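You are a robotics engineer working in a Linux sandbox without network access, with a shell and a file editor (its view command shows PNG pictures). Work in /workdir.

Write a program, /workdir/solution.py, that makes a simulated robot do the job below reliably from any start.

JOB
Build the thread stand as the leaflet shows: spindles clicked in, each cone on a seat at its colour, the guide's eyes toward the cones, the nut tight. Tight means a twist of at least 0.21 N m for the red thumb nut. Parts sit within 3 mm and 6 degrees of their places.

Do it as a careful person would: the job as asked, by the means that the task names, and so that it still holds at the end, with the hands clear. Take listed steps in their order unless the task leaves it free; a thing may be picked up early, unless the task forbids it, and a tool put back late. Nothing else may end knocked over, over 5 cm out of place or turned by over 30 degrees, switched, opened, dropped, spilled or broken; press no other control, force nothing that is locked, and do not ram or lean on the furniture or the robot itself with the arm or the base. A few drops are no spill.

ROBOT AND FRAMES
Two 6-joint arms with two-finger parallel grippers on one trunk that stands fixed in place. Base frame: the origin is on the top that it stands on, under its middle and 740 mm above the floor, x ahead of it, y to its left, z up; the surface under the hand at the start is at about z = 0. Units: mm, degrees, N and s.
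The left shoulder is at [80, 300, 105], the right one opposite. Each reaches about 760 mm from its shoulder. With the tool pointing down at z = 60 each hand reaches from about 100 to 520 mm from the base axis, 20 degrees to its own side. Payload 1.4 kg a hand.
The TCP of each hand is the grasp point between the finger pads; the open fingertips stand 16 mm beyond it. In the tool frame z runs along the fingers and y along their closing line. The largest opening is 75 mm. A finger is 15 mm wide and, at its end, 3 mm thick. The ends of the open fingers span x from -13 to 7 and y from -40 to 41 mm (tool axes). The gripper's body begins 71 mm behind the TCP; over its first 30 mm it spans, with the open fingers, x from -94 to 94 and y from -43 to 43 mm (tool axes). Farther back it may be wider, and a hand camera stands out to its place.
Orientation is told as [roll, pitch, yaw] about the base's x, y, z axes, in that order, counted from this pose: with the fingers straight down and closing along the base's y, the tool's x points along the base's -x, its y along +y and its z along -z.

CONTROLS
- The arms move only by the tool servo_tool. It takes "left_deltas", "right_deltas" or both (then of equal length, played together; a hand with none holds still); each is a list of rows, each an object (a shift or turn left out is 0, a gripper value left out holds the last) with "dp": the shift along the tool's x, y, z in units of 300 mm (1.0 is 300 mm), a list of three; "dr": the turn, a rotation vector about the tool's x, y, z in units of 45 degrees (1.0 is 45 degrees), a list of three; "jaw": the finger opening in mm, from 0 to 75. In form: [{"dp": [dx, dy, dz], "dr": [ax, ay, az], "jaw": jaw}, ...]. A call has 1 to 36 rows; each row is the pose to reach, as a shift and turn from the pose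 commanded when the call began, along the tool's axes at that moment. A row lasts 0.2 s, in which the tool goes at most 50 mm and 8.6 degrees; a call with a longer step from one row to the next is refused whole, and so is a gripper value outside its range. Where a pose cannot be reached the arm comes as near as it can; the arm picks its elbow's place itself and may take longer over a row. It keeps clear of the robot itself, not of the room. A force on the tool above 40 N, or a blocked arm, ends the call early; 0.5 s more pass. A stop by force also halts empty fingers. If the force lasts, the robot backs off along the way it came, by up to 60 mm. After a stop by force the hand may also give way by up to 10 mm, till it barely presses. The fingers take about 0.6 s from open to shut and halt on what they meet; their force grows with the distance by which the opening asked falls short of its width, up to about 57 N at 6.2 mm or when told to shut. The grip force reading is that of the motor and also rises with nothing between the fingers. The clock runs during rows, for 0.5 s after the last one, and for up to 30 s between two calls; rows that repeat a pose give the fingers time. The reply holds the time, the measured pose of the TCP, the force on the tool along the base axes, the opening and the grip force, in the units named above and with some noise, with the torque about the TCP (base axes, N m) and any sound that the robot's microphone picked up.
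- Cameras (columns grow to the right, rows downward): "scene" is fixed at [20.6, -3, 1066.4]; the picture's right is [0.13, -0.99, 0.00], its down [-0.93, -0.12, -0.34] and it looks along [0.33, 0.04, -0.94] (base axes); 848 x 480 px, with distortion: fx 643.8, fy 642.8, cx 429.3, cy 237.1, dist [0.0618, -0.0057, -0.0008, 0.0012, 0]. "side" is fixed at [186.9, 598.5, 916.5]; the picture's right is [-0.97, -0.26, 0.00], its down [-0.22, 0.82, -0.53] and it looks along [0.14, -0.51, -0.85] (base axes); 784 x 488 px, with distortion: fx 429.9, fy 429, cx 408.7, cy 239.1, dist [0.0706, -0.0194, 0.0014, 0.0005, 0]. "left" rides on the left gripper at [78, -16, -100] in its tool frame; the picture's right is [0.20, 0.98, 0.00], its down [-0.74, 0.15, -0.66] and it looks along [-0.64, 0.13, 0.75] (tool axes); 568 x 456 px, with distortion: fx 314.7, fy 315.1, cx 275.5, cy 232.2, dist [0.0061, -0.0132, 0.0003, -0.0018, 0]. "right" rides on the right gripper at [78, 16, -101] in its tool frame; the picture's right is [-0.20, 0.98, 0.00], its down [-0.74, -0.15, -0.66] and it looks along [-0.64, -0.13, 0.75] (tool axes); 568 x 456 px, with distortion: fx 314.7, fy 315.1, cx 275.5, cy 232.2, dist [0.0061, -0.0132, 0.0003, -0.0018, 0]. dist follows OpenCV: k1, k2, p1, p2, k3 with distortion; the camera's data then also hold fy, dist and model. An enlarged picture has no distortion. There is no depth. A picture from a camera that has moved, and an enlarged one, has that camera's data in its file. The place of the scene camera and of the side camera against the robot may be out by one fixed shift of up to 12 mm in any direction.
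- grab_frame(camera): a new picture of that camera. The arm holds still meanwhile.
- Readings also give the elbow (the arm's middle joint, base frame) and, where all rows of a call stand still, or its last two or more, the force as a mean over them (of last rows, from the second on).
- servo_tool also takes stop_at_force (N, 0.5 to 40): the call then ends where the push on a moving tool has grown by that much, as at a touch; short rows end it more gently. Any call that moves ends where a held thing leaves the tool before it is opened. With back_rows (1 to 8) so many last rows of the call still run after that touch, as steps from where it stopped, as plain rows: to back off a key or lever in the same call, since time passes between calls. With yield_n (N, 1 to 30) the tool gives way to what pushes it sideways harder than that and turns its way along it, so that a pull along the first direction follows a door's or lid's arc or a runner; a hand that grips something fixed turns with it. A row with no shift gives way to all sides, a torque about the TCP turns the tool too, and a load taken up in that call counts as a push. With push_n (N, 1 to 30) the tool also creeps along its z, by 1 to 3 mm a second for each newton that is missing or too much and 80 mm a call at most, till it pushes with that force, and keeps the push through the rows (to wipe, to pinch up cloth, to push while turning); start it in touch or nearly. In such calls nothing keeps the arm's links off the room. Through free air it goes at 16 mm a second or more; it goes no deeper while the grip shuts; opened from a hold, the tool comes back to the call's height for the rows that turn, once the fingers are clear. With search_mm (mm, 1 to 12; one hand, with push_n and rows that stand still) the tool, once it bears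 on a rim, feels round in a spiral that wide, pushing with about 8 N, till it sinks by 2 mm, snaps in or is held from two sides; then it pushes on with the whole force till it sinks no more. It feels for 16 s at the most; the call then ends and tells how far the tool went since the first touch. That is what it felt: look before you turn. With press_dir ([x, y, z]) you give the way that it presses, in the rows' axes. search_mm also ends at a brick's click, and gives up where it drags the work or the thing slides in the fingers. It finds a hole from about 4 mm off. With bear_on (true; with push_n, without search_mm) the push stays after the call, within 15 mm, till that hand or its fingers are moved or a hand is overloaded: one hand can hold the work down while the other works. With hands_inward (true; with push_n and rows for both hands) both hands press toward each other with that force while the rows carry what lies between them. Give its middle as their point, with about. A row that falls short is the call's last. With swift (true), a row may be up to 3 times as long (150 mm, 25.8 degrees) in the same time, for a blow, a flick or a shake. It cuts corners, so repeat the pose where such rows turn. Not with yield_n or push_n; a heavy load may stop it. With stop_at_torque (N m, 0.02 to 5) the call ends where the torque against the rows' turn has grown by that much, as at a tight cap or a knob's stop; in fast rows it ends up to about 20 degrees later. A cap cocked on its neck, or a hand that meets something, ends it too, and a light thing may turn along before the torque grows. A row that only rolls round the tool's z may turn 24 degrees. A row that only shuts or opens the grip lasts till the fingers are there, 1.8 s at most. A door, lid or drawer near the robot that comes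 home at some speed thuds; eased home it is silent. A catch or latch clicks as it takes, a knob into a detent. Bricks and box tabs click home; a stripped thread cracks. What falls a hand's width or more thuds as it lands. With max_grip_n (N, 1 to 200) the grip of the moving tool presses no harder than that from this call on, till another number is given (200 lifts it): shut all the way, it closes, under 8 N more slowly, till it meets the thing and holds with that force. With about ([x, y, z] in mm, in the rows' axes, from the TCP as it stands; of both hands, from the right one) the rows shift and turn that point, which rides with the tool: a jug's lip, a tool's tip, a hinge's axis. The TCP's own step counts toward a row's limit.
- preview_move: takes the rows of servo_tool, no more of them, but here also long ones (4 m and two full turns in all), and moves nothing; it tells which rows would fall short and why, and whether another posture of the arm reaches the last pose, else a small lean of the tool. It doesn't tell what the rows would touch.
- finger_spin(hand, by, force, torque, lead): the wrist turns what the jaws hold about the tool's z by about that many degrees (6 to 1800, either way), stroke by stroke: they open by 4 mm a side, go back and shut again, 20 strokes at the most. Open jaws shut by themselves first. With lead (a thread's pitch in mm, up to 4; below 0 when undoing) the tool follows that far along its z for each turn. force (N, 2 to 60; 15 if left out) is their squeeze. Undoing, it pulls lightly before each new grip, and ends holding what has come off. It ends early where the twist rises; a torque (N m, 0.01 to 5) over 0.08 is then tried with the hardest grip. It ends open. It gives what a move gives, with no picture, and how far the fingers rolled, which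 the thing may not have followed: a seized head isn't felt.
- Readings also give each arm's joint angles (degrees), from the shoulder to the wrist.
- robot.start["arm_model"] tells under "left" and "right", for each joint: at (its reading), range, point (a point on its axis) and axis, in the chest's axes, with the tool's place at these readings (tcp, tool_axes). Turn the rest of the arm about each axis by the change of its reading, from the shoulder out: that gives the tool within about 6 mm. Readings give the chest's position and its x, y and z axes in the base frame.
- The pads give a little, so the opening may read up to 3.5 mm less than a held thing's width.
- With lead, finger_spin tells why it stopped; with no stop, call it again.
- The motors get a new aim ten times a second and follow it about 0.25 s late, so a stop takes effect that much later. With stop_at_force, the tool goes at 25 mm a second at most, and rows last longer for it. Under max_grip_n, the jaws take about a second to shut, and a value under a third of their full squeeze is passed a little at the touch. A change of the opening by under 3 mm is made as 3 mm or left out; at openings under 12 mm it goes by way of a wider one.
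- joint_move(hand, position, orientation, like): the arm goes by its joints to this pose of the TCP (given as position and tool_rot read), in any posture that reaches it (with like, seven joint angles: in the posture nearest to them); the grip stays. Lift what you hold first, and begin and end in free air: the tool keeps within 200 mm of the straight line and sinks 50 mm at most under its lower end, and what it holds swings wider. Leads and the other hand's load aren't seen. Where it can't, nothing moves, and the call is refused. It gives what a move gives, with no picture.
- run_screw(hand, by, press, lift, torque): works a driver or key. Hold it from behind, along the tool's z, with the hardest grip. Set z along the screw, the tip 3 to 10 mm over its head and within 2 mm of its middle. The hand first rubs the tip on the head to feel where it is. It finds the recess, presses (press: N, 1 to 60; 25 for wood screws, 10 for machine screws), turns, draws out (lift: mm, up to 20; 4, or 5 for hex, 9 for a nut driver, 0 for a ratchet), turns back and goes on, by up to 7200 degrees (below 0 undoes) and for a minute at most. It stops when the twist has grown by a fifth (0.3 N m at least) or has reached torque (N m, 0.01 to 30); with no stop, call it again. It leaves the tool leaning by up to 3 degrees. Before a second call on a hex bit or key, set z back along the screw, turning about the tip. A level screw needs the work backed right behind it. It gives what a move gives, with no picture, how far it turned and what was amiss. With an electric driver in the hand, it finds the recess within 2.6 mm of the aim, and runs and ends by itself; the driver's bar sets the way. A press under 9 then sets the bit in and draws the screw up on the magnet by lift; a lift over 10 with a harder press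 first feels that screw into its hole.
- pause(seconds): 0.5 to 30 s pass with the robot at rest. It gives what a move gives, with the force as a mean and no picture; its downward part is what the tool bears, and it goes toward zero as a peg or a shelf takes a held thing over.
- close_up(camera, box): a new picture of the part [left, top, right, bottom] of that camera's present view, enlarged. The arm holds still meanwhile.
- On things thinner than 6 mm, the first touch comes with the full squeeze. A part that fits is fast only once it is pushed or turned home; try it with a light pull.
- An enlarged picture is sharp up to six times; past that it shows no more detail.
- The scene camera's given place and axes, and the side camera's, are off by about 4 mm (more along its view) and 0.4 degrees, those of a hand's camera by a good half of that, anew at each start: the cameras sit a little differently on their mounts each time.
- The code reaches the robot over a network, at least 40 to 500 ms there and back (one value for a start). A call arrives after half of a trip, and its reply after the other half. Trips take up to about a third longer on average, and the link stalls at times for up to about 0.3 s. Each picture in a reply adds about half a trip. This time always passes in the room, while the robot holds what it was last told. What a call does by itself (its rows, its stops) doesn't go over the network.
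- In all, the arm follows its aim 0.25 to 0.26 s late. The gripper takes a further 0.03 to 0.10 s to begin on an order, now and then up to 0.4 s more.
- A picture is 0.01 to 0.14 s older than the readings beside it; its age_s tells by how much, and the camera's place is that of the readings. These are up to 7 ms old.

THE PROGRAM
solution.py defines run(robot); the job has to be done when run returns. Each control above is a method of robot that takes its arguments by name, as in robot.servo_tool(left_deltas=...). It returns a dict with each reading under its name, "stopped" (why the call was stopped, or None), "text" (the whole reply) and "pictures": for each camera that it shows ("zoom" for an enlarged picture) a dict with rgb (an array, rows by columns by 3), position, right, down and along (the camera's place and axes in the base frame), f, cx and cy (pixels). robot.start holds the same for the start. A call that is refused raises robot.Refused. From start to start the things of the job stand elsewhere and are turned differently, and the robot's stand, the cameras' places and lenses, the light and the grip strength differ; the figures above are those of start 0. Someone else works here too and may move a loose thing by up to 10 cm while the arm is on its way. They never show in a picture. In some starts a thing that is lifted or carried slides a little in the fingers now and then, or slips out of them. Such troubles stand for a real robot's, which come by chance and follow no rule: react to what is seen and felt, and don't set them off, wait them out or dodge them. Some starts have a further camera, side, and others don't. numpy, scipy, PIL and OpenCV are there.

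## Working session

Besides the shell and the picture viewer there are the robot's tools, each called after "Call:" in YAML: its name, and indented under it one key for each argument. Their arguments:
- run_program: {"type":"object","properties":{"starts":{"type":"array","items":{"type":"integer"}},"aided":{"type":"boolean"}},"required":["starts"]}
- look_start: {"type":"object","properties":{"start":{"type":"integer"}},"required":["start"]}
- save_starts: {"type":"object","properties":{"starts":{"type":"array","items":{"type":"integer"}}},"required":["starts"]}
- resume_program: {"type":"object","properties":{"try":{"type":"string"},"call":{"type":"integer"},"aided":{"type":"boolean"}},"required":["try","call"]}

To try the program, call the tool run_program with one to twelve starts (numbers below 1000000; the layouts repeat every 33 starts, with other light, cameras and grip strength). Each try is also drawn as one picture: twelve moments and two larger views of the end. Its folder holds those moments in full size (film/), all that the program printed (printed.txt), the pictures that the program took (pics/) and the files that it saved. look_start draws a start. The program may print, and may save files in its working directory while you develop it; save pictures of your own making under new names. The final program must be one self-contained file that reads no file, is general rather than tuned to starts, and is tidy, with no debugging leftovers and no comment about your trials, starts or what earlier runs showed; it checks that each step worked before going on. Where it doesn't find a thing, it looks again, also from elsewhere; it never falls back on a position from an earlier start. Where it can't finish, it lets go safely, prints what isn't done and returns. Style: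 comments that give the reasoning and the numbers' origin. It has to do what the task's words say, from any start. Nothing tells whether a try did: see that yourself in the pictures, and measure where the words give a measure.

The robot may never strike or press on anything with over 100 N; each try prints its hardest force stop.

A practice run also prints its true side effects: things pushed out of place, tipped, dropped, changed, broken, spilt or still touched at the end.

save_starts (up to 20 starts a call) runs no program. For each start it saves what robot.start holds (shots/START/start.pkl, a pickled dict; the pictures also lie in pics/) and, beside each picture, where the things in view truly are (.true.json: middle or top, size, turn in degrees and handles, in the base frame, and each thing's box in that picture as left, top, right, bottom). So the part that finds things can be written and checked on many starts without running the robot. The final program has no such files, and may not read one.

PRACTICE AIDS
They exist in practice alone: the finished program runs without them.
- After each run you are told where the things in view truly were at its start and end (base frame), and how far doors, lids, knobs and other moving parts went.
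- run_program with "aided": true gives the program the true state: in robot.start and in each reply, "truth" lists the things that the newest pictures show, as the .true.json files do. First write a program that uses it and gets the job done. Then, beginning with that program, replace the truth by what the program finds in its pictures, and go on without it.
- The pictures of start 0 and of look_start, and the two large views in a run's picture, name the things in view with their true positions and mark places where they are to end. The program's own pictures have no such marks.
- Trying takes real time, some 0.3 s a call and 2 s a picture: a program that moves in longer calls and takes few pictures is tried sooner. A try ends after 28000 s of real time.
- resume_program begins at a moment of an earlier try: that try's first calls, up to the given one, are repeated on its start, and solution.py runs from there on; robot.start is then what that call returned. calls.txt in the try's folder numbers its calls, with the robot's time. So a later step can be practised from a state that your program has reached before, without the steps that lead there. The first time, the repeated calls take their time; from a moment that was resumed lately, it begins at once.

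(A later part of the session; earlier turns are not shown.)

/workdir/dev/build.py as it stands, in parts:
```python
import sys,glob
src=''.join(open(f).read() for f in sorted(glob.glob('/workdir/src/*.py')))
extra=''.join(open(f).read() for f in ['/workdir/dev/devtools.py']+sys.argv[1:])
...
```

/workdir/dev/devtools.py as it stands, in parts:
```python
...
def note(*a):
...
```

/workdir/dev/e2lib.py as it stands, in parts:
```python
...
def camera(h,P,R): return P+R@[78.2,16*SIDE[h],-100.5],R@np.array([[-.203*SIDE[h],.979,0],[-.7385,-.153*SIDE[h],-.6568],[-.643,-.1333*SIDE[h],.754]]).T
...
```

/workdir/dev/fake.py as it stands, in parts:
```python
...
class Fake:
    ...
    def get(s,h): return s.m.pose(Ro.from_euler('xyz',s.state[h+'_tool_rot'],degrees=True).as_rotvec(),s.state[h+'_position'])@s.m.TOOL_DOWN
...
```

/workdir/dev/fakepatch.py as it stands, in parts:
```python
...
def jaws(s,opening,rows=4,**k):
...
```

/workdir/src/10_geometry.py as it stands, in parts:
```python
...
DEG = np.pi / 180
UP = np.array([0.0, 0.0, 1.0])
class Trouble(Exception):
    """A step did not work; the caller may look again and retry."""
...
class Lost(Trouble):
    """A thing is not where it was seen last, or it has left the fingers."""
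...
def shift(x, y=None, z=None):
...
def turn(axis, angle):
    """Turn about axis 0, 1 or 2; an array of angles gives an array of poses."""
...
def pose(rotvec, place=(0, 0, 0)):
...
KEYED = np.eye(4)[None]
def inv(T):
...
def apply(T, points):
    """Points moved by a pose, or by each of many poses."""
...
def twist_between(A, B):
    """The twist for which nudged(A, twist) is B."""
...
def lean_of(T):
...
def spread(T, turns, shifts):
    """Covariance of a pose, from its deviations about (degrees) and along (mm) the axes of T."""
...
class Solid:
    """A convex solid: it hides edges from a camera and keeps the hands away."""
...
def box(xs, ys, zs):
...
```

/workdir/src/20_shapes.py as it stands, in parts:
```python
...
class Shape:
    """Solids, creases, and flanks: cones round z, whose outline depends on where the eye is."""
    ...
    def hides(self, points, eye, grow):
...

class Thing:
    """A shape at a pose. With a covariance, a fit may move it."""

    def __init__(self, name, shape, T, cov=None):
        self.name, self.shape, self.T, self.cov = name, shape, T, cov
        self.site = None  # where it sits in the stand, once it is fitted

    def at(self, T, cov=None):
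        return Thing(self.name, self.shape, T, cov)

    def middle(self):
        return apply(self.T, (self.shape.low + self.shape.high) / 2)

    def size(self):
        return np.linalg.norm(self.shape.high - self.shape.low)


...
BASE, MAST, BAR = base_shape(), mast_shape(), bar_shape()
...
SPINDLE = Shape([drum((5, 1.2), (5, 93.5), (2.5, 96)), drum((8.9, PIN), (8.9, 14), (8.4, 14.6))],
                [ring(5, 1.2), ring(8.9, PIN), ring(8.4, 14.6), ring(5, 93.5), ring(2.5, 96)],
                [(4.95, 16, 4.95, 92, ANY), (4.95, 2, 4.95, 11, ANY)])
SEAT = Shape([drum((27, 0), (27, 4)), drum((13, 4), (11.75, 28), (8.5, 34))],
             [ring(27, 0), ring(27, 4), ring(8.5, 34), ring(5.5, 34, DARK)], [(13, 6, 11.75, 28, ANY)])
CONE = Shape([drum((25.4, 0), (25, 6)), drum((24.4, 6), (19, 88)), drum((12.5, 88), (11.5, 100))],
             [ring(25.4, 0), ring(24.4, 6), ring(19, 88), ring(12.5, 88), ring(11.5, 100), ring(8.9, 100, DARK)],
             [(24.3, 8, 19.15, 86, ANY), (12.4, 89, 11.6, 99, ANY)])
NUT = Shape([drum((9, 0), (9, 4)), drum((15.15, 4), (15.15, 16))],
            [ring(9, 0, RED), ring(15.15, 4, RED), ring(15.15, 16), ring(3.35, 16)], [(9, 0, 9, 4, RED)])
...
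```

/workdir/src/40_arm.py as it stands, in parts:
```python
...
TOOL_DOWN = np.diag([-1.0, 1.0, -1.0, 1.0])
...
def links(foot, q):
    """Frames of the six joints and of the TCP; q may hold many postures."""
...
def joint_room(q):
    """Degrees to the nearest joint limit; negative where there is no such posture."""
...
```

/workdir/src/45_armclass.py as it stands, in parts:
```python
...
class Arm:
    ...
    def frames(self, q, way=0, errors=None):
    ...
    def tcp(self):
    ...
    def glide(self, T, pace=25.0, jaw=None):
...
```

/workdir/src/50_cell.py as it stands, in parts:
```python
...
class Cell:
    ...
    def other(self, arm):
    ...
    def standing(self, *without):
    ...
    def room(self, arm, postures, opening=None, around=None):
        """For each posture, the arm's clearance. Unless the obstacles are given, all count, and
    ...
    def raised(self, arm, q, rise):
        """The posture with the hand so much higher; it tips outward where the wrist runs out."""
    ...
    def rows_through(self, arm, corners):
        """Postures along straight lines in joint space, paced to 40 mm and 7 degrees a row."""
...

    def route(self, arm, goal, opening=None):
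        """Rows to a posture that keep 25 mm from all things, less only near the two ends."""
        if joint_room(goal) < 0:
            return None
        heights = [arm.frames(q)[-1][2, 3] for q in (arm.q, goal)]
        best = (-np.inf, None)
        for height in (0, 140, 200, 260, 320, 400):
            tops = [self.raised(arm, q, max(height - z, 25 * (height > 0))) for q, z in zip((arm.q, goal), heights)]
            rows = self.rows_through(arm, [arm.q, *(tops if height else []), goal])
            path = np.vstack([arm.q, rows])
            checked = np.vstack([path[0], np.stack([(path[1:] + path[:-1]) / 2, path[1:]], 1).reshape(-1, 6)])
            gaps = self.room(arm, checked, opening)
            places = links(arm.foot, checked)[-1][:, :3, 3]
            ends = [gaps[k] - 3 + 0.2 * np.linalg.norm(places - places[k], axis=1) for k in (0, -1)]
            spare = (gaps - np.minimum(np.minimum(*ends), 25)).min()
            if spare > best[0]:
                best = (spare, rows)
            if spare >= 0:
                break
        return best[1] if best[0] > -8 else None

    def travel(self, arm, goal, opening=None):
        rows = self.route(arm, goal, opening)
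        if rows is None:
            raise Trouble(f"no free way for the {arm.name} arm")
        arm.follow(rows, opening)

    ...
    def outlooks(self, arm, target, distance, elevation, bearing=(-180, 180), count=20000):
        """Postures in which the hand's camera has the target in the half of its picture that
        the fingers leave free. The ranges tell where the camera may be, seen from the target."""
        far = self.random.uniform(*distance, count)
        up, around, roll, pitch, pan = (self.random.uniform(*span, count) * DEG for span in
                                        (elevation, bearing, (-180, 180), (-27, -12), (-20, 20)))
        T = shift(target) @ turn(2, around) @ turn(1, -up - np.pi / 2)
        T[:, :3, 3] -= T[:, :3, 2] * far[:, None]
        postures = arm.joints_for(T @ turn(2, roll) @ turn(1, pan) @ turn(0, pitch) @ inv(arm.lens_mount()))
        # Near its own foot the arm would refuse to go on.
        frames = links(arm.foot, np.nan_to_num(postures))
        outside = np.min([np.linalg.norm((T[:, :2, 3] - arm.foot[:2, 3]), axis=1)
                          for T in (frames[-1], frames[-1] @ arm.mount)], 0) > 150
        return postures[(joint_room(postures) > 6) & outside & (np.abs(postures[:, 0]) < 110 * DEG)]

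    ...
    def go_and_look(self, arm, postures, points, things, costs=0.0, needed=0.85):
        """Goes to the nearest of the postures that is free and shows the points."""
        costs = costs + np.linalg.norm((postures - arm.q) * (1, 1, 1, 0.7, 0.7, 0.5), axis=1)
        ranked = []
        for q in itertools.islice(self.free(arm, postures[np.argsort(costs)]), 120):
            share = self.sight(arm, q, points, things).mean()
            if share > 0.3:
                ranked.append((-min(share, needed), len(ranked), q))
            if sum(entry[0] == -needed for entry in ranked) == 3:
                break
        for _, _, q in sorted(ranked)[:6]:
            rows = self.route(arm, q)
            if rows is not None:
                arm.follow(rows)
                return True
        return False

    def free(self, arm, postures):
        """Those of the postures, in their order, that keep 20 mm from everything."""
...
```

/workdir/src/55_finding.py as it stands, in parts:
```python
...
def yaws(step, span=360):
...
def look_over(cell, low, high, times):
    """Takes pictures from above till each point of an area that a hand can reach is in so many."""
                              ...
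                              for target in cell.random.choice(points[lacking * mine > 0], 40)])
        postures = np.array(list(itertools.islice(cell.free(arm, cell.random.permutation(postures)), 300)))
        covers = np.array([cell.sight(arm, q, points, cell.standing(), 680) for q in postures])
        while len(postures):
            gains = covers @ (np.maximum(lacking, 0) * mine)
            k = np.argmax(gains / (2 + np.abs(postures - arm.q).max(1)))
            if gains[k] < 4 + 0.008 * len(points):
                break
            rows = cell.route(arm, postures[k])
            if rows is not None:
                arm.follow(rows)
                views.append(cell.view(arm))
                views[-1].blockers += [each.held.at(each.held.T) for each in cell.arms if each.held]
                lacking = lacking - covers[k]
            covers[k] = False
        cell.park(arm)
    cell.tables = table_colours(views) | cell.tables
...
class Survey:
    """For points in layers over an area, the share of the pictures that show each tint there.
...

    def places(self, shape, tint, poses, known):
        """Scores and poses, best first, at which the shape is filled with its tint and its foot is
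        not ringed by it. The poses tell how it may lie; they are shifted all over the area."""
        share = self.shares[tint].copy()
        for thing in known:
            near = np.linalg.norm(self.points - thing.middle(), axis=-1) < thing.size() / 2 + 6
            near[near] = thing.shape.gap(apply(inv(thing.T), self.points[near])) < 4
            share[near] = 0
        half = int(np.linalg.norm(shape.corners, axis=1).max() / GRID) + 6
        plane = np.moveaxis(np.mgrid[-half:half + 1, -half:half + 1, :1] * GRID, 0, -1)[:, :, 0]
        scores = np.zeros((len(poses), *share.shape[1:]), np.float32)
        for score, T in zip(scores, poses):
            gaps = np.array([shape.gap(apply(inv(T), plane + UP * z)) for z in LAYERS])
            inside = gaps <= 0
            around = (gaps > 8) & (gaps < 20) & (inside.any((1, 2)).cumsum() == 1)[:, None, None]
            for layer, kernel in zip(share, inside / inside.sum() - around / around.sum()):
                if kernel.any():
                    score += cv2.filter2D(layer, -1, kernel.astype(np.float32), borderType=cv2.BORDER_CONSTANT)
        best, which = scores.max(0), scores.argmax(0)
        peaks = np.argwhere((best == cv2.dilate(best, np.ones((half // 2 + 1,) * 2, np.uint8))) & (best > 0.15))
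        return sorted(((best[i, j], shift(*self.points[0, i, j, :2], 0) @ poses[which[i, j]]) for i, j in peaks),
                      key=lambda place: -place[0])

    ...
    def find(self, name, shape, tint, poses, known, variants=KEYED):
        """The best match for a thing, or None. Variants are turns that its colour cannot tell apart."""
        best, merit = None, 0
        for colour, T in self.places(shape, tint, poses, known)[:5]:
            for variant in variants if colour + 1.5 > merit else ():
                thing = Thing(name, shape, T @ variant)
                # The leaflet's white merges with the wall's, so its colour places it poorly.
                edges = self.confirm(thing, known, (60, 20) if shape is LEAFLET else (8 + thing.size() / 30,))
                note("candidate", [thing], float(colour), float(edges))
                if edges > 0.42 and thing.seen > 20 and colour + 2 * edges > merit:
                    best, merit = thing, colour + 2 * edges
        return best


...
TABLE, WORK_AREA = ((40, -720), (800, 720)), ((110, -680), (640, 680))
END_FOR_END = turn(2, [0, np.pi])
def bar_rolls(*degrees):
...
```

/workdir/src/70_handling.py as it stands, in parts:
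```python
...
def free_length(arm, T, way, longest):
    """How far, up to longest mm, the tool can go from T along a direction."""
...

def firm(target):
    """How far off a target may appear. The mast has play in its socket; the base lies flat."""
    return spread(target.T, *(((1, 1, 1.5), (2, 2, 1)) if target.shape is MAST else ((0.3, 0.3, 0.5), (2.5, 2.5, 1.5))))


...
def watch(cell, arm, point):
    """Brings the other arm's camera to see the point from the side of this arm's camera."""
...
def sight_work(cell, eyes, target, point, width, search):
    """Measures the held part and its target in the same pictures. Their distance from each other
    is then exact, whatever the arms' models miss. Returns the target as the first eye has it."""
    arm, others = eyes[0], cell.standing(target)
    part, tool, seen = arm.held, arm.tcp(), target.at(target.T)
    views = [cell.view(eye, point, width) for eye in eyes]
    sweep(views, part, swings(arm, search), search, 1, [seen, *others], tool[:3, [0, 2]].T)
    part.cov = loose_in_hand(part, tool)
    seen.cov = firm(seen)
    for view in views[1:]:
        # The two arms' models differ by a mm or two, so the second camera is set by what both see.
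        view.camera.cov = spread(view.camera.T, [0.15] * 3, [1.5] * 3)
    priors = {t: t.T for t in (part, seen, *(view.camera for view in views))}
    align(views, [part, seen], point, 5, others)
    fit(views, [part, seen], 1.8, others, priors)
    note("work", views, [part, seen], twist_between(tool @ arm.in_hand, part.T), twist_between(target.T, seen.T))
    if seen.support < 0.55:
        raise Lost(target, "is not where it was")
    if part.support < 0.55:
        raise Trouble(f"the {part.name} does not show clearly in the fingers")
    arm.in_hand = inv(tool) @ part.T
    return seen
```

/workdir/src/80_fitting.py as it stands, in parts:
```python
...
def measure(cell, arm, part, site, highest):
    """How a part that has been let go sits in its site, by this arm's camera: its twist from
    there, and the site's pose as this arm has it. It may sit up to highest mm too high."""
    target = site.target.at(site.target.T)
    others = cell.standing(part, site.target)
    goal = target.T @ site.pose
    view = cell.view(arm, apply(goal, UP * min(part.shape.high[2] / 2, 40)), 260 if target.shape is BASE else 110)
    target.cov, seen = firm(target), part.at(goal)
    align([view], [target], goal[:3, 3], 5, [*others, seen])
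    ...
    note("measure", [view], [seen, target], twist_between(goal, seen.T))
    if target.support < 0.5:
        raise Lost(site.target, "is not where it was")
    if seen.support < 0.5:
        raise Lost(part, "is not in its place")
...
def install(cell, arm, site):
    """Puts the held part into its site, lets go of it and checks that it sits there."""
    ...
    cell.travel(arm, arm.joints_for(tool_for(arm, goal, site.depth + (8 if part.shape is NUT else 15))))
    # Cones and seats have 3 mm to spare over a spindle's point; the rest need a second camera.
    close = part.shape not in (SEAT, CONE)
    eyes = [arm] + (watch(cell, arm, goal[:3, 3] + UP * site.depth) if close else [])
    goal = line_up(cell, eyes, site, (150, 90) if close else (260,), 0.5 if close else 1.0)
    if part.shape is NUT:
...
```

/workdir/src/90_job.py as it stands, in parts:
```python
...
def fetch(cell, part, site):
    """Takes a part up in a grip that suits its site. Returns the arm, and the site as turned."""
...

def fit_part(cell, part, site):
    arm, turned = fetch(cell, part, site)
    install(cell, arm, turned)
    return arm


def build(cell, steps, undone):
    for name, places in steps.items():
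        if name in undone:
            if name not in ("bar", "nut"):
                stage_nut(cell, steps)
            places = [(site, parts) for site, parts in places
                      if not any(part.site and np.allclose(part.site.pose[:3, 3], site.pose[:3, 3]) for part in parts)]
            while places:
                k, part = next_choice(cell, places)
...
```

Call:
run_program:
  starts: [3,26]

```text
start 3: the program ran to its end; ended at 897 s after 398 calls; force stops 0; side effects: thread cone teal is still touched; picture: runs/024_start3/film.png
truly, at the start (base frame, mm): thread stand base middle [257.0, -206.0, 20.0], turned 90.0 degrees; grey cone seat middle [186.0, -443.0, 17.0], turned 93.0 degrees; teal thread cone middle [320.0, 325.0, 50.0], turned 137.0 degrees; grey cone seat middle [100.0, -494.0, 17.0], turned -150.0 degrees; pink thread cone middle [355.0, 57.0, 50.0], turned -98.0 degrees; grey cone seat middle [211.0, -647.0, 17.0], turned 125.0 degrees; yellow thread cone middle [148.0, 65.0, 50.0], turned 34.0 degrees; grey cone seat middle [336.0, -450.0, 17.0], turned 168.0 degrees; purple thread cone middle [331.0, 191.0, 50.0], turned -111.0 degrees; grey cone seat middle [425.0, -536.0, 17.0], turned -83.0 degrees; black thread cone middle [258.0, 109.0, 50.0], turned -23.0 degrees; square mast middle [485.0, -615.0, 104.0], turned -90.0 degrees; thread guide bar middle [417.0, -203.0, 6.0], turned 79.0 degrees; steel spindle middle [485.0, -405.0, 57.0], turned 90.0 degrees; steel spindle middle [485.0, -447.0, 57.0], turned 90.0 degrees; steel spindle middle [485.0, -489.0, 57.0], turned 90.0 degrees
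truly, at the end (base frame, mm): thread stand base middle [257.0, -206.0, 20.0], turned 90.0 degrees; grey cone seat middle [279.0, -133.0, 38.0], turned -177.0 degrees; teal thread cone middle [276.0, -348.0, 166.0], turned 81.0 degrees; grey cone seat middle [280.0, -62.0, 38.0], turned -31.0 degrees; pink thread cone middle [355.0, 57.0, 50.0], turned -98.0 degrees; grey cone seat middle [279.0, -206.0, 38.0], turned -129.0 degrees; yellow thread cone middle [148.0, 65.0, 50.0], turned 34.0 degrees; grey cone seat middle [279.0, -278.0, 38.0], turned -147.0 degrees; purple thread cone middle [331.0, 191.0, 50.0], turned -111.0 degrees; grey cone seat middle [279.0, -351.0, 38.0], turned -89.0 degrees; black thread cone middle [258.0, 109.0, 50.0], turned -23.0 degrees; square mast middle [485.0, -615.0, 104.0], turned -90.0 degrees; thread guide bar middle [417.0, -203.0, 6.0], turned 79.0 degrees; steel spindle middle [279.0, -350.0, 55.0], turned 90.0 degrees; steel spindle middle [279.0, -278.0, 55.0], turned 105.0 degrees; steel spindle middle [279.0, -206.0, 55.0], turned 120.0 degrees
undone ['cones', 'mast', 'bar', 'nut'] fitted 10
 recent call last):
  File "solution.py", line 2199, in dev_run
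    try: body(SPY)
         ~~~~^^^^^
  File "solution.py", line 2242, in body
    try: build(cell, steps, undone)
         ~~~~~^^^^^^^^^^^^^^^^^^^^^
  File "solution.py", line 2138, in build
    arm = fit_part(cell, part, places.pop(k)[0])
  File "solution.py", line 2125, in fit_part
    install(cell, arm, turned)
    ~~~~~~~^^^^^^^^^^^^^^^^^^^
  File "solution.py", line 1845, in install
    goal = line_up(cell, eyes, site, (150, 90) if close else (260,), 0.5 if close else 1.0)
  File "solution.py", line 1763, in line_up
    seen = sight_work(cell, eyes, site.target, (mouth + arm.held.middle()) / 2 if look == 0 else mouth + 12 * UP,
                      width, 6 if look == 0 else 1.5)
  File "solution.py", line 1730, in sight_work
    raise Lost(target, "is not where it was")
<run_path>.Lost: the base is not where it was

calls 398 clock 896 real 682 cpu 88

start 26: the program ran to its end; ended at 47 s after 16 calls; force stops 0; side effects: none; picture: runs/024_start26/film.png
truly, at the start (base frame, mm): thread stand base middle [248.0, -70.0, 20.0], turned -178.0 degrees; grey cone seat middle [236.0, -234.0, 17.0], turned -20.0 degrees; teal thread cone middle [369.0, 492.0, 50.0], turned -128.0 degrees; grey cone seat middle [270.0, -379.0, 17.0], turned 5.0 degrees; pink thread cone middle [426.0, 168.0, 50.0], turned 32.0 degrees; grey cone seat middle [402.0, -479.0, 17.0], turned 22.0 degrees; yellow thread cone middle [373.0, 74.0, 50.0], turned 15.0 degrees; grey cone seat middle [337.0, -236.0, 17.0], turned -53.0 degrees; purple thread cone middle [332.0, 265.0, 50.0], turned -99.0 degrees; grey cone seat middle [414.0, -376.0, 17.0], turned 80.0 degrees; black thread cone middle [318.0, 185.0, 50.0], turned 50.0 degrees; square mast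 middle [485.0, -415.0, 104.0], turned -90.0 degrees; thread guide bar middle [542.0, 203.0, 16.0], turned 80.0 degrees; steel spindle middle [485.0, -205.0, 57.0], turned 90.0 degrees; steel spindle middle [485.0, -247.0, 57.0], turned 90.0 degrees; steel spindle middle [485.0, -289.0, 57.0], turned 90.0 degrees
truly, at the end (base frame, mm): thread stand base middle [248.0, -70.0, 20.0], turned -178.0 degrees; grey cone seat middle [236.0, -234.0, 17.0], turned -20.0 degrees; teal thread cone middle [369.0, 492.0, 50.0], turned -128.0 degrees; grey cone seat middle [270.0, -379.0, 17.0], turned 5.0 degrees; pink thread cone middle [426.0, 168.0, 50.0], turned 32.0 degrees; grey cone seat middle [402.0, -479.0, 17.0], turned 22.0 degrees; yellow thread cone middle [373.0, 74.0, 50.0], turned 15.0 degrees; grey cone seat middle [337.0, -236.0, 17.0], turned -53.0 degrees; purple thread cone middle [332.0, 265.0, 50.0], turned -99.0 degrees; grey cone seat middle [414.0, -376.0, 17.0], turned 80.0 degrees; black thread cone middle [318.0, 185.0, 50.0], turned 50.0 degrees; square mast middle [485.0, -415.0, 104.0], turned -90.0 degrees; thread guide bar middle [542.0, 203.0, 16.0], turned 80.0 degrees; steel spindle middle [485.0, -205.0, 57.0], turned 90.0 degrees; steel spindle middle [485.0, -247.0, 57.0], turned 90.0 degrees; steel spindle middle [485.0, -289.0, 57.0], turned 90.0 degrees
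Traceback (most recent call last):
  File "solution.py", line 2199, in dev_run
    try: body(SPY)
         ~~~~^^^^^
  File "solution.py", line 2240, in body
    cell.colours = get_ready(cell); DRAW[0] = type(robot.r).__name__ != "Fake"; save_state(cell, 'ready')
                   ~~~~~~~~~^^^^^^
  File "solution.py", line 2017, in get_ready
    calibrate(cell, base, sightings, guess, 4, (240, 450), (30, 88))
    ~~~~~~~~~^^^^^^^^^^^^^^^^^^^^^^^^^^^^^^^^^^^^^^^^^^^^^^^^^^^^^^^
  File "solution.py", line 1359, in calibrate
    cell.park(arm)
    ~~~~~~~~~^^^^^
  File "solution.py", line 995, in park
    self.travel(arm, goal)
    ~~~~~~~~~~~^^^^^^^^^^^
  File "solution.py", line 986, in travel
    raise Trouble(f"no free way for the {arm.name} arm")
<run_path>.Trouble: no free way for the left arm

calls 16 clock 46 real 32 cpu 7
```

```bash
cd /workdir; grep -vE "candidate|rack end" runs/024_start3/notes.txt | grep -E "model|found|marks|PLAN|STATE|measure|\||press" | cut -c1-230 | awk 'NR>12' | head -70; tail -30 runs/024_start3/notes.txt | grep -E "^\[" | cut -c1-260;  grep -E "sighting|model" runs/024_start26/notes.txt | cut -c1-200
```

```text
[46] model left [-59.56  43.39  37.97  76.58  18.51 -36.62] 1.31
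[50] model right [ 23.78  -9.73  99.99  78.39   5.29 106.59] 0.98
[53] model right [ 32.96 -18.61 109.65  76.73  11.16 -65.19] 1.48
[55] model right [ 64.07 -14.94 117.08  74.1   29.19 -67.57] 1.62
[57] model right [ 81.71 -23.64 125.51  72.6   35.18 -89.27] 1.19
[59] model right [ 58.41 -20.54 113.32  74.82  21.51 -90.89] 0.82
[100] found 18 <base [ 262.2 -207.2    0.1] lean 0.0 yaw 89.6 sup 1.00/344> <leaflet [ 600.  -105.4   -0.3] lean 0.0 yaw -84.9 sup 0.97/350> <rack [ 489.6 -515.    -0.8] lean 0.0 yaw 89.7 sup 0.87/672> <mast [ 488.4 -620.7    6.3]
[100] marks [[0.12, 0.81, 1.06, 1.03, 0.54], [0.82, 0.11, 0.63, 1.0, 0.47], [1.07, 1.05, 1.63, 0.12, 1.0], [1.07, 0.6, 0.12, 1.56, 0.76], [0.54, 0.4, 0.69, 0.94, 0.05]]
[100] STATE ready clock 266
[100] PLAN spindle 0.85 [('right', 10, 20)]
[122] press 10 rot[0.09 0.37 0.01] mm[-1.16  0.25  0.6 ] [-0.4  0.1  9.2]
[123] press 14 rot[0.1  0.26 0.  ] mm[-1.05  0.36  0.22] [ 1.  -0.5 13.8]
[124] press 18 rot[0.14 0.41 0.02] mm[-1.14  0.42 -0.29] [-0.5 -1.  15.7]
[125] press 22 rot[ 0.18  0.63 -0.01] mm[-1.99  0.59 -2.11] [ 0.1 -0.6 20.5]
[126]    | heard: snap
[126] press 26 rot[ 0.3   1.09 -0.04] mm[-4.32  1.19 -4.83] [ 0.3 -0.2 23.9]
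[131] measure <spindle [ 282.4 -352.     6.4] lean 0.6 yaw -90.4 sup 0.85/108> <base [ 261.4 -208.    -0.5] lean 0.2 yaw 89.6 sup 1.00/84> rot[ 0.12  0.49 -0.  ] mm[-0.07  0.12 -0.11] ov_005.jpg
[131] STATE spindle clock 353
[131] PLAN spindle 0.86 [('right', 10, 20)]
[158] press 10 rot[-0.06  0.47  0.05] mm[-1.15  0.26  0.68] [ 1.5 -0.7 10.5]
[159] press 14 rot[-0.22  0.3   0.08] mm[-1.    0.18  0.29] [-0.2 -0.6 13.5]
[160]    | heard: snap
[160] press 18 rot[-0.36  0.47  0.06] mm[-1.5  -0.41 -1.39] [ 0.3 -0.4 16.6]
[165] measure <spindle [ 283.  -279.6    6.5] lean 0.5 yaw -75.5 sup 0.93/118> <base [ 261.7 -207.5   -0.3] lean 0.2 yaw 89.5 sup 1.00/133> rot[ 0.02  0.36 -0.  ] mm[-0.09  0.04  0.12] ov_010.jpg
[165] STATE spindle clock 420
[165] PLAN spindle 0.88 [('right', 10, 20)]
[196] press 10 rot[-0.22  0.38  0.08] mm[-1.01 -0.57  0.56] [ 1.5 -0.4 10.8]
[197] press 14 rot[-0.15  0.12  0.15] mm[-0.8  -0.33  0.21] [ 0.4  0.1 16.1]
[198]    | heard: snap
[198] press 18 rot[-0.26  0.18  0.11] mm[-0.75 -0.68 -0.9 ] [-0.2 -0.3 17.6]
[203] measure <spindle [ 283.6 -207.4    7.2] lean 0.1 yaw -60.5 sup 0.94/119> <base [ 261.7 -207.2   -0.2] lean 0.1 yaw 89.5 sup 1.00/145> rot[-0.02  0.12 -0.  ] mm[-0.05 -0.04  0.88] ov_015.jpg
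[203] STATE spindle clock 490
[203] PLAN spindle 0.90 [('right', 10, 20)]
[232] press 10 rot[-0.31  0.16 -0.03] mm[-1.38 -0.66  0.31] [-1.5  0.4  9. ]
[233]    | heard: snap
[233] press 14 rot[-0.34  0.11 -0.04] mm[-1.48 -0.99 -0.89] [ 0.3  0.  14.7]
[238] measure <spindle [ 284.6 -135.     6.8] lean 0.2 yaw -45.4 sup 0.91/116> <base [ 262.1 -206.9   -0.1] lean 0.0 yaw 89.6 sup 1.00/99> rot[-0.1  0.2  0. ] mm[-0.07 -0.01  0.43] ov_020.jpg
[238] STATE spindle clock 556
[238] PLAN spindle 4.12 [('right', 10, 60)]
[268] press 10 rot[-0.48 -0.03  0.82] mm[-1.16 -0.23 -0.74] [-3.  -3.8 10.1]
[269] press 14 rot[-0.76 -0.11  0.58] mm[-0.38 -1.04 -4.06] [-2.3 -2.2 14.4]
[270]    | heard: snap
[270] press 18 rot[-0.88 -0.1   0.45] mm[-0.56 -2.17 -5.63] [-8.6 -6.  18.8]
[275] measure <spindle [284.  -63.2   6.7] lean 0.5 yaw -15.5 sup 0.96/110> <base [ 260.8 -206.8   -0.5] lean 0.1 yaw 89.5 sup 0.84/37> rot[ 0.22 -0.43 -0.  ] mm[-0.12 -0.19  0.4 ] ov_025.jpg
[275] STATE spindle clock 628
[275] PLAN seat 1.90 [('right', 25, 10)]
[297] measure <seat [ 282.1 -352.2   21.4] lean 0.3 yaw -15.4 sup 0.88/107> <base [ 261.1 -207.5   -0.3] lean 0.1 yaw 89.6 sup 1.00/52> rot[ 0.15  0.28 -0.  ] mm[-0.09 -0.52  0.36] ov_029.jpg
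[297] STATE seat clock 679
[297] PLAN seat 1.76 [('right', 25, 10)]
[318] measure <seat [ 282.8 -279.    21. ] lean 0.1 yaw 44.7 sup 0.79/100> <base [ 261.4 -206.7   -0. ] lean 0.1 yaw 89.7 sup 1.00/101> rot[0.14 0.1  0.  ] mm[-0.15 -0.23 -0.08] ov_033.jpg
[318] STATE seat clock 722
[318] PLAN seat 1.76 [('right', 25, 10)]
[340] measure <seat [ 283.3 -206.8   21.2] lean 0.1 yaw 104.6 sup 0.87/106> <base [ 261.6 -206.7   -0.1] lean 0.2 yaw 89.6 sup 1.00/107> rot[0.04 0.11 0.  ] mm[-0.23  0.13  0.21] ov_037.jpg
[340] STATE seat clock 770
[340] PLAN seat 1.77 [('right', 25, 10)]
[362] measure <seat [ 284.  -134.4   21.7] lean 0.2 yaw 89.6 sup 0.72/89> <base [ 261.7 -206.7    0.2] lean 0.2 yaw 89.6 sup 1.00/65> rot[-0.23  0.23 -0.  ] mm[-0.1   0.52  0.41] ov_041.jpg
[362] STATE seat clock 818
[362] PLAN seat 1.78 [('right', 25, 10)]
[387] measure <seat [285.2 -62.8  22.2] lean 0.2 yaw 119.6 sup 0.78/95> <base [ 261.9 -206.4    0.2] lean 0.1 yaw 89.6 sup 1.00/39> rot[0.01 0.22 0.  ] mm[ 0.21 -0.2   0.76] ov_045.jpg
[387] STATE seat clock 870
[387] PLAN teal cone 2.35 [('right', 40, 55)]
[387] measure <seat [285.2 -62.8  22.2] lean 0.2 yaw 119.6 sup 0.78/95> <base [ 261.9 -206.4    0.2] lean 0.1 yaw 89.6 sup 1.00/39> rot[0.01 0.22 0.  ] mm[ 0.21 -0.2   0.76] ov_045.jpg
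[387] STATE seat clock 870
[387] PLAN teal cone 2.35 [('right', 40, 55)]
[389] inspect <teal cone [328.5 324.5   3.2] lean 0.5 yaw -4.8 sup 0.97/194> rot[0.47 0.07 0.  ] mm[-0.14  1.3   2.23] ov_046.jpg
[391] inspect <teal cone [328.4 324.2   2.2] lean 0.5 yaw -4.8 sup 0.84/137> rot[ 0.05 -0.07 -0.  ] mm[-0.1  -0.28 -0.94] ov_047.jpg
[393] at grip rot[ 0.42 -0.09  0.14] mm[0.27 0.89 1.91]
[394] shut 38.7 15.9 rot[ 0.97 -0.06  0.21] mm[0.36 2.91 4.09]
[395] lifted 38.7 [-1.7 -5.6 -1.9]
[398] work <teal cone [ 279.3 -349.7  115.2] lean 1.7 yaw -60.7 sup 0.97/111> <base [ 262.2 -207.2    0.1] lean 0.0 yaw 89.6 sup 0.00/0> rot[-0.5  0.8  0.1] mm[ 0.14  0.05 -0.01] rot[0. 0. 0.] mm[0. 0. 0.] ov_048.jpg
[398] Traceback (most recent call last):
[10] base sighting left <base [249.3 -66.6 -15.3] lean 1.8 yaw 180.0 sup 1.00/347> rot[ 0.39 -1.74 -2.28] mm[  8.1    2.   -15.33]
[10] model left [-10.56  -0.45  91.87  74.35  56.1  -66.52] 0.16
[13] base sighting left <base [245.8 -62.3  -0.4] lean 2.0 yaw -179.1 sup 1.00/286> rot[ 1.93  0.48 -0.81] mm[ 2.5   4.74 -0.42]
[13] model left [-72.96 -19.21  97.    77.42 -15.2  111.88] 0.72
[16] base sighting left <base [252.6 -65.7  -5.9] lean 0.9 yaw -177.7 sup 0.99/276> rot[0.88 0.11 0.24] mm[ 8.64  5.9  -5.99]
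[16] model left [-107.57  -55.59  142.51   49.28  -40.81 -109.39] 0.92
    calibrate(cell, base, sightings, guess, 4, (240, 450), (30, 88))
```

```bash
cd /workdir; python3 - <<'E'
def edit(p,*pairs):
    p='/workdir/src/'+p; s=open(p).read()
    for a,b in zip(pairs[::2],pairs[1::2]):
        assert a in s,(p,a)
        s=s.replace(a,b)
    open(p,'w').write(s)
edit('20_shapes.py','''class Thing:''','''class Assembly(Shape):
    """Shapes that are fast on each other, each with its pose."""

    def __init__(self, members):
        super().__init__([Solid(apply(T, solid.corners)) for shape, T in members for solid in shape.solids])
        self.members = members

    def edges(self, eye):
        rows = []
        for shape, T in self.members:
            own = shape.edges(apply(inv(T), eye))
            rows.append(np.hstack([apply(T, own[:, :3]), own[:, 3:6] @ T[:3, :3].T, own[:, 6:9] @ T[:3, :3].T, own[:, 9:]]))
        rows = np.vstack(rows)
        return rows[~self.hides(rows[:, :3], eye, -0.15)]


class Thing:''')
edit('70_handling.py','''    arm, others = eyes[0], cell.standing(target)
    part, tool, seen = arm.held, arm.tcp(), target.at(target.T)
''','''    arm, (seen, others) = eyes[0], landmark(cell, target)
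    part, tool = arm.held, arm.tcp()
''','''    seen.cov = firm(seen)
''','','''def firm(target):
    """How far off a target may appear. The mast has play in its socket; the base lies flat."""
    return spread(target.T, *(((1, 1, 1.5), (2, 2, 1)) if target.shape is MAST else ((0.3, 0.3, 0.5), (2.5, 2.5, 1.5))))
''','''def landmark(cell, target, *without):
    """A target as a fit may move it, and the other things. The mast has play in its socket. The
    base lies flat, and the spindles that have clicked in are one with it."""
    if target.shape is MAST:
        return target.at(target.T, spread(target.T, (1, 1, 1.5), (2, 2, 1))), cell.standing(target, *without)
    fast = [thing for thing in cell.standing(*without) if thing.shape is SPINDLE and thing.site]
    shape = Assembly([(BASE, KEYED[0]), *((SPINDLE, thing.site.pose) for thing in fast)])
    return (Thing(target.name, shape, target.T, spread(target.T, (0.3, 0.3, 0.5), (2.5, 2.5, 1.5))),
            cell.standing(target, *fast, *without))
''')
edit('80_fitting.py','''    target = site.target.at(site.target.T)
    others = cell.standing(part, site.target)
''','''    target, others = landmark(cell, site.target, part)
''','260 if target.shape is BASE else 110)\n    target.cov, seen = firm(target), part.at(goal)','260 if site.target.shape is BASE else 110)\n    seen = part.at(goal)',
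'''    # Cones and seats have 3 mm to spare over a spindle's point; the rest need a second camera.
    close = part.shape not in (SEAT, CONE)
    eyes = [arm] + (watch(cell, arm, goal[:3, 3] + UP * site.depth) if close else [])
''','''    # Cones and seats have 3 mm to spare over a spindle's point. The rest need a second camera,
    # and so does a hand so tilted that its own camera misses the base.
    close = part.shape not in (SEAT, CONE)
    blind = lean_of(arm.tcp() @ TOOL_DOWN) > 42 * DEG
    eyes = [arm] + (watch(cell, arm, goal[:3, 3] + UP * site.depth) if close or blind else [])
''','''    if target.support < 0.5:
        raise Lost(site.target, "is not where it was")
''','''    if target.support < 0.5 and target.seen > 0:
        raise Lost(site.target, "is not where it was")
''')
s=open('/workdir/src/50_cell.py').read()
old=s[s.index('    def route('):s.index('    def travel(')]
new='''    def detours(self, arm, goal):
        """Lists of postures on the way to a goal: none, then both ends raised more and more, then
        with a posture in between that is drawn by lot."""
        heights = [arm.frames(q)[-1][2, 3] for q in (arm.q, goal)]
        yield []
        for height in (140, 200, 260, 320, 400):
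            yield [self.raised(arm, q, max(height - z, 25)) for q, z in zip((arm.q, goal), heights)]
        vias = self.random.normal((arm.q + goal) / 2, 0.6, (400, 6))
        vias = vias[(joint_room(vias) > 5) & (links(arm.foot, vias)[-1][:, 2, 3] > 200)]
        for k, via in enumerate(itertools.islice(self.free(arm, vias), 30)):
            rise = (0, 60, 120)[k % 3]
            yield [self.raised(arm, arm.q, rise), via, self.raised(arm, goal, rise)] if rise else [via]

    def route(self, arm, goal, opening=None, tries=36):
        """Rows to a posture that keep 25 mm from all things, less only near the two ends."""
        if joint_room(goal) < 0:
            return None
        best = (-np.inf, None)
        for tried, detour in enumerate(itertools.islice(self.detours(arm, goal), tries)):
            rows = self.rows_through(arm, [arm.q, *detour, goal])
            path = np.vstack([arm.q, rows])
            checked = np.vstack([path[0], np.stack([(path[1:] + path[:-1]) / 2, path[1:]], 1).reshape(-1, 6)])
            gaps = self.room(arm, checked, opening)
            places = links(arm.foot, checked)[-1][:, :3, 3]
            ends = [gaps[k] - 3 + 0.2 * np.linalg.norm(places - places[k], axis=1) for k in (0, -1)]
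            spare = (gaps - np.minimum(np.minimum(*ends), 25)).min()
            if spare > best[0]:
                best = (spare, rows)
            if best[0] >= (0 if tried < 5 else -5):
                break
        return best[1] if best[0] > -8 else None

'''
s=s.replace(old,new).replace("< 110 * DEG","< 100 * DEG").replace("            rows = self.route(arm, q)\n","            rows = self.route(arm, q, tries=6)\n")
open('/workdir/src/50_cell.py','w').write(s)
edit('55_finding.py','cell.route(arm, postures[k])','cell.route(arm, postures[k], tries=6)',
'''    def places(self, shape, tint, poses, known):''','''    def places(self, shape, tints, poses, known):''',
'share = self.shares[tint].copy()','share = sum(self.shares[tint] for tint in tints.split())')
edit('90_job.py','''def fit_part(cell, part, site):
    arm, turned = fetch(cell, part, site)
    install(cell, arm, turned)
    return arm
''','''def fit_part(cell, part, site):
    """Fetches and fits a part, mending what goes wrong. Returns the arm that did it."""
    for attempt in range(6):
        try:
            if not any(arm.held for arm in cell.arms):
                arm, turned = fetch(cell, part, site)
            install(cell, arm, turned)
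            return arm
        except Trouble as trouble:
            print(f"Trouble with the {part.name}: {trouble}")
            note("TROUBLE", trouble, traceback.format_exc()[-600:])
            recover(cell, trouble)
    raise Trouble(f"the {part.name} could not be fitted")
''')
E
cat > src/88_mending.py <<'E'


# ----------------------------------------------------------------------------------------------
# Mending: finding again what has been moved or dropped.
# ----------------------------------------------------------------------------------------------
def resting(shape, tilt):
    """The shape's pose on the table when it is tipped by so many degrees about its y axis."""
    T = turn(1, tilt * DEG)
    return shift(-UP * apply(T, shape.corners)[:, 2].min()) @ T


# How each part can come to rest, as tilts that follow from its outline, and the tints it shows.
STEEL = "white grey black"
RESTS = {BASE: ("white", (0,)), SEAT: ("grey", (0, 122)), NUT: ("red", (0, 180, 90)), CONE: (None, (0, 94.2)),
         SPINDLE: (STEEL, (92.8,)), MAST: (STEEL, (90,)), BAR: ("black", (0,))}


def find_again(survey, thing, known):
    """The best match for a thing in any way that it can lie, on the table or on the base."""
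    tints, tilts = RESTS[thing.shape]
    found = []
    for tilt in tilts:
        upright = tilt in (0, 180) and thing.shape in (SEAT, NUT, CONE)
        poses = (KEYED if upright else yaws(6 if thing.size() < 150 else 3, 360 if tilt else 180)) @ resting(thing.shape, tilt)
        variants = {BAR: bar_rolls(0, -90), BASE: END_FOR_END}.get(thing.shape, KEYED)
        found.append(survey.find(thing.name, thing.shape, tints or thing.name.split()[0],
                                 shift(7 * UP * (thing.shape is BAR)) @ poses, known, variants))
    return max(filter(None, found), key=lambda match: match.merit, default=None)


def refind(cell, thing):
    """Looks for a thing round its last place, then all over the table."""
    riders = [other for other in cell.things if other.site] if thing.shape is BASE else []
    known, views = cell.standing(thing, *riders), []
    here, span = thing.middle()[:2], 130 + thing.size() / 2
    cell.things.remove(thing) if thing.shape is not BASE else None
    cell.unknown = [Thing("somewhere", Shape([box((-span, span), (-span, span), (0, 105))]), shift(*here, 0))]
    try:
        for area in ((here - span, here + span), TABLE):
            views += look_over(cell, *area, 3)
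            found = find_again(Survey(views, cell.tables, *area), thing, known) if views else None
            if found:
                break
        else:
            raise Trouble(f"the {thing.name} is nowhere to be seen")
    finally:
        cell.unknown = []
        cell.things.append(thing) if thing.shape is not BASE else None
    note("REFOUND", views[:4], [found], twist_between(thing.T, found.T)[3:])
    thing.T, thing.site = found.T, None
    for rider in sorted(riders, key=lambda rider: rider.site.target is not thing):
        rider.T = rider.site.target.T @ rider.site.pose


def back_off(cell, arm):
    """Gets a hand out of whatever it touches: a loaded one upward, an empty one along its axis."""
    T = arm.tcp()
    if arm.held:
        arm.glide(shift(UP * free_length(arm, T, UP, 45)) @ T, 8)
    elif cell.room(arm, arm.q[None])[0] < 15:
        arm.glide(T @ shift(0, 0, -free_length(arm, T, -T[:3, 2], 50)), 10)


def recover(cell, trouble):
    for arm in cell.arms:
        back_off(cell, arm)
    if isinstance(trouble, Lost):
        for arm in cell.arms:
            if not arm.held:
                arm.jaws(75)
        refind(cell, trouble.thing)
E
python3 - <<'E'
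p='/workdir/src/55_finding.py'; s=open(p).read()
s=s.replace("best, merit = thing, colour + 2 * edges\n","best = thing\n                    merit = best.merit = colour + 2 * edges\n"); open(p,'w').write(s)
E
(dev/dry.sh x11.py 26 | tail -12) ; cat > dev/dryall.sh <<'E'
#!/bin/bash
# dryall.sh starts...
cd /workdir; python3 dev/build.py dev/xlib.py dev/x11.py; cd /tmp/w
printf '%s\n' "$@" | xargs -P2 -I{} sh -c 'mkdir -p d{}; cd d{}; OMP_NUM_THREADS=1 python3 /workdir/dev/tf.py {} "exec(open(\"/workdir/dev/fakepatch.py\").read())" > dry.txt 2>&1'
for n in "$@"; do echo "$n: $(grep -E '^\[[0-9]+\] PLAN' d$n/dry.txt | sed -E "s/^\[[0-9]+\] PLAN //; s/(teal|pink|yellow|purple|black) cone/c/; s/spindle/sp/; s/seat/se/; s/\('(.)[a-z]*', [0-9]+, ([0-9]+)\)/\1\2/g; s/([0-9]\.[0-9])[0-9]/\1/g; s/[][]//g" | tr '\n' '|') $(grep -E '^(Trouble|undone|calls)' d$n/dry.txt | cut -c1-90 | uniq | tr '\n' ' ')"; done
E
chmod +x dev/dryall.sh
```

```text
[200] PLAN seat 1.75 [('right', 25, 10)]
[227] PLAN seat 1.76 [('right', 25, 10)]
[252] PLAN seat 2.64 [('right', 25, 30)]
[279] PLAN teal cone 0.35 [('left', 40, 35)]
[308] PLAN pink cone 0.07 [('left', 40, 25)]
[329] PLAN yellow cone 0.07 [('right', 40, 25)]
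[352] PLAN purple cone 0.05 [('left', 40, 25)]
[376] PLAN black cone 0.55 [('right', 40, 35)]
[401] PLAN mast 0.35 [('right', 14, 20)]
[432] PLAN bar 12.00 [('left', 20, 10), ('right', 12, 90), ('left', 20, 35)]
[499] PLAN nut 1.31 [('left', 30, 43)]
calls 540 clock 946 real 32 cpu 37
```

```bash
cd /workdir; timeout 570 dev/dryall.sh 1 2 3 4 6 7 8 9 10 11 12 13 14 15 | cut -c1-520
```

```text
1: sp 0.6 r10|sp 0.5 r10|sp 0.5 r10|sp 0.5 r10|sp 5.1 r50|se 1.8 r10|se 1.7 r10|se 1.7 r10|se 1.8 r10|se 3.3 r30|c 0.7 l35|c 0.0 l25|c 0.0 l25|c 0.0 l25|c 0.1 l25|mast 0.1 r20|bar 5.3 l25|nut 0.8 l38| undone [] fitted 18 calls 485 clock 836 real 29 cpu 29 
2: sp 1.5 r30|sp 0.8 r20|sp 0.7 r10|sp 0.8 r20|sp 4.7 r50|se 2.6 r30|se 3.1 l40|se 1.8 r10|se 1.8 r10|se 1.8 r10|c 0.3 r35|c 0.7 l45|c 0.0 r25|c 0.0 r25|c 0.0 l25|mast 0.9 r30|bar 5.3 l35|nut 2.8 r38| undone [] fitted 18 calls 493 clock 849 real 23 cpu 23 
3: sp 0.8 r10|sp 0.8 r20|sp 0.8 r20|sp 0.8 r20|sp 4.1 r50|se 1.8 r10|se 1.7 r10|se 1.7 r10|se 1.7 r10|se 1.9 r10|c 2.5 r55|c 0.1 r25|c 0.1 r25|c 0.3 l35|c 0.0 l25|mast 2.3 r40| Trouble with the bar: no grip takes the bar to its place undone ['bar', 'nut'] fitted 16 calls 434 clock 746 real 49 cpu 47 
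4: sp 0.4 r10|sp 0.5 r10|sp 0.8 r20|sp 0.8 r20|sp 4.6 r50|se 1.8 r10|se 2.6 l30|se 2.1 r20|se 1.8 r10|se 2.2 r20|c 0.0 r25|c 0.5 l35|c 0.9 r45|c 0.0 r25|c 0.0 l25|mast 1.0 r30|bar 14.7 l15, r90|nut 3.7 r43| undone [] fitted 18 calls 525 clock 927 real 34 cpu 34 
6: sp 0.5 r10|sp 0.5 r10|sp 0.8 r20|sp 0.8 r20|sp 4.5 r50|se 1.9 r10|se 1.7 r10|se 2.2 r20|se 1.8 r10|se 2.1 r10|c 0.0 r25|c 0.5 l35|c 0.6 r45|c 0.0 l25|c 0.0 l25|mast 1.1 r30|bar 12.0 l10, r90|nut 4.5 r26| undone [] fitted 18 calls 529 clock 907 real 35 cpu 34 
7: stage nut inf 2.6 240.  30.|sp 0.5 r10|sp 0.7 r10|sp 0.8 r20|sp 0.8 r20|sp 4.2 r60|se 1.9 r10|se 1.7 r10|se 1.7 r10|se 1.7 r10|se 2.1 r20|c 0.0 r25|c 0.5 r35|c 0.1 r25|c 0.3 l35|c 0.0 l25|mast 0.9 r30|bar 16.5 l41, r90|nut 2.5 r43| undone [] fitted 18 calls 545 clock 947 real 31 cpu 30 
8: sp 0.8 r10|sp 0.8 r20|sp 0.8 r20|sp 0.9 r20|relay sp 9.3 3.9 210. -60.|sp 0.0 r10|se 2.1 r10|se 1.8 r10|se 1.8 r10|se 1.9 r10|se 2.3 r10|c 0.1 r25|c 0.0 r25|c 0.0 r25|c 0.3 l35|c 0.3 l35|mast 2.1 r40|bar 14.5 l25, r90, l90|nut 2.9 r32| undone [] fitted 18 calls 550 clock 942 real 42 cpu 41 
9: sp 0.8 r10|sp 0.8 r20|sp 0.8 r20|sp 0.8 r20|sp 4.0 r50|se 2.0 r10|se 1.7 r10|se 1.7 r10|se 1.8 r10|se 2.1 r10|c 0.0 r25|c 0.1 r25|c 0.1 r25|c 0.0 r25|c 0.0 r25|mast 1.9 r40| Trouble with the bar: no grip takes the bar to its place undone ['bar', 'nut'] fitted 16 calls 433 clock 724 real 33 cpu 31 
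10: sp 1.1 r20|sp 0.9 r20|sp 0.7 r10|sp 0.5 r10|sp 5.7 r60|se 2.1 l20|se 2.2 r20|se 2.2 l20|se 1.8 r10|relay se inf 2.9 180. -90.|se 1.7 l10|c 0.0 l25|c 0.0 l25|c 0.2 l25|c 0.0 l25|c 0.3 l25|mast 0.7 r30|bar 6.4 l25|nut 2.6 l38| undone [] fitted 18 calls 525 clock 897 real 39 cpu 38 
11: sp 0.8 r10|sp 0.8 r20|sp 0.8 r20|sp 0.8 r20|sp 3.8 r60|se 1.7 r10|se 1.7 r10|se 1.7 r10|se 1.7 r10|se 2.2 r20|c 1.0 r35|c 0.0 r25|c 0.2 r25|c 0.1 r25|c 0.0 l25|mast 1.6 r40|bar 11.4 l10, r90|nut 5.1 r26| undone [] fitted 18 calls 533 clock 928 real 27 cpu 27 
12: sp 0.4 r10|sp 0.4 r10|sp 0.9 r20|sp 0.9 r20|sp 3.8 r50|se 1.7 r10|se 2.0 r10|se 1.7 r10|se 1.7 r10|se 1.7 r10|c 0.0 r25|c 0.1 r25|c 0.2 r25|c 0.1 r25|c 0.0 r25|mast 1.8 r40|bar 15.0 r25, l90|nut 3.3 r26| undone [] fitted 18 calls 531 clock 894 real 28 cpu 26 
13: sp 0.4 r10|sp 0.5 r10|sp 0.7 r10|sp 0.8 r20|sp 4.1 r60|se 1.9 r10|se 1.7 r10|se 1.7 r10|se 1.7 r10|se 1.7 r10|c 2.0 l45|c 0.3 l35|c 0.1 r25|c 0.0 l25|c 0.4 l15|mast 0.7 r30|bar 6.0 l25|nut 0.9 l43| undone [] fitted 18 calls 507 clock 869 real 25 cpu 25 
14: sp 0.8 r10|sp 0.8 r20|sp 0.8 r20|sp 0.8 r20|sp 4.3 r50|se 1.8 r10|se 1.7 r10|se 1.7 r10|se 1.7 r10|se 3.0 l40|c 0.0 r25|c 0.8 r45|c 0.2 r25|c 0.1 r25|c 0.1 l25|mast 1.6 r40|bar 12.2 l25, r90|nut 6.3 r32| undone [] fitted 18 calls 519 clock 928 real 32 cpu 31 
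15: stage nut inf 2.7  210. -120.|sp 0.4 r10|sp 0.5 r10|sp 0.7 r10|sp 0.8 r20|sp 4.4 r60|se 1.7 r10|se 1.7 r10|se 1.7 r10|se 3.0 l40|se 1.9 r10|c 0.3 r25|c 0.6 l45|c 0.0 r25|c 0.0 l25|c 0.0 l25|mast 0.9 r30|bar 12.0 l10, r90|nut 2.7 l43| undone [] fitted 18 calls 542 clock 939 real 35 cpu 34 
```

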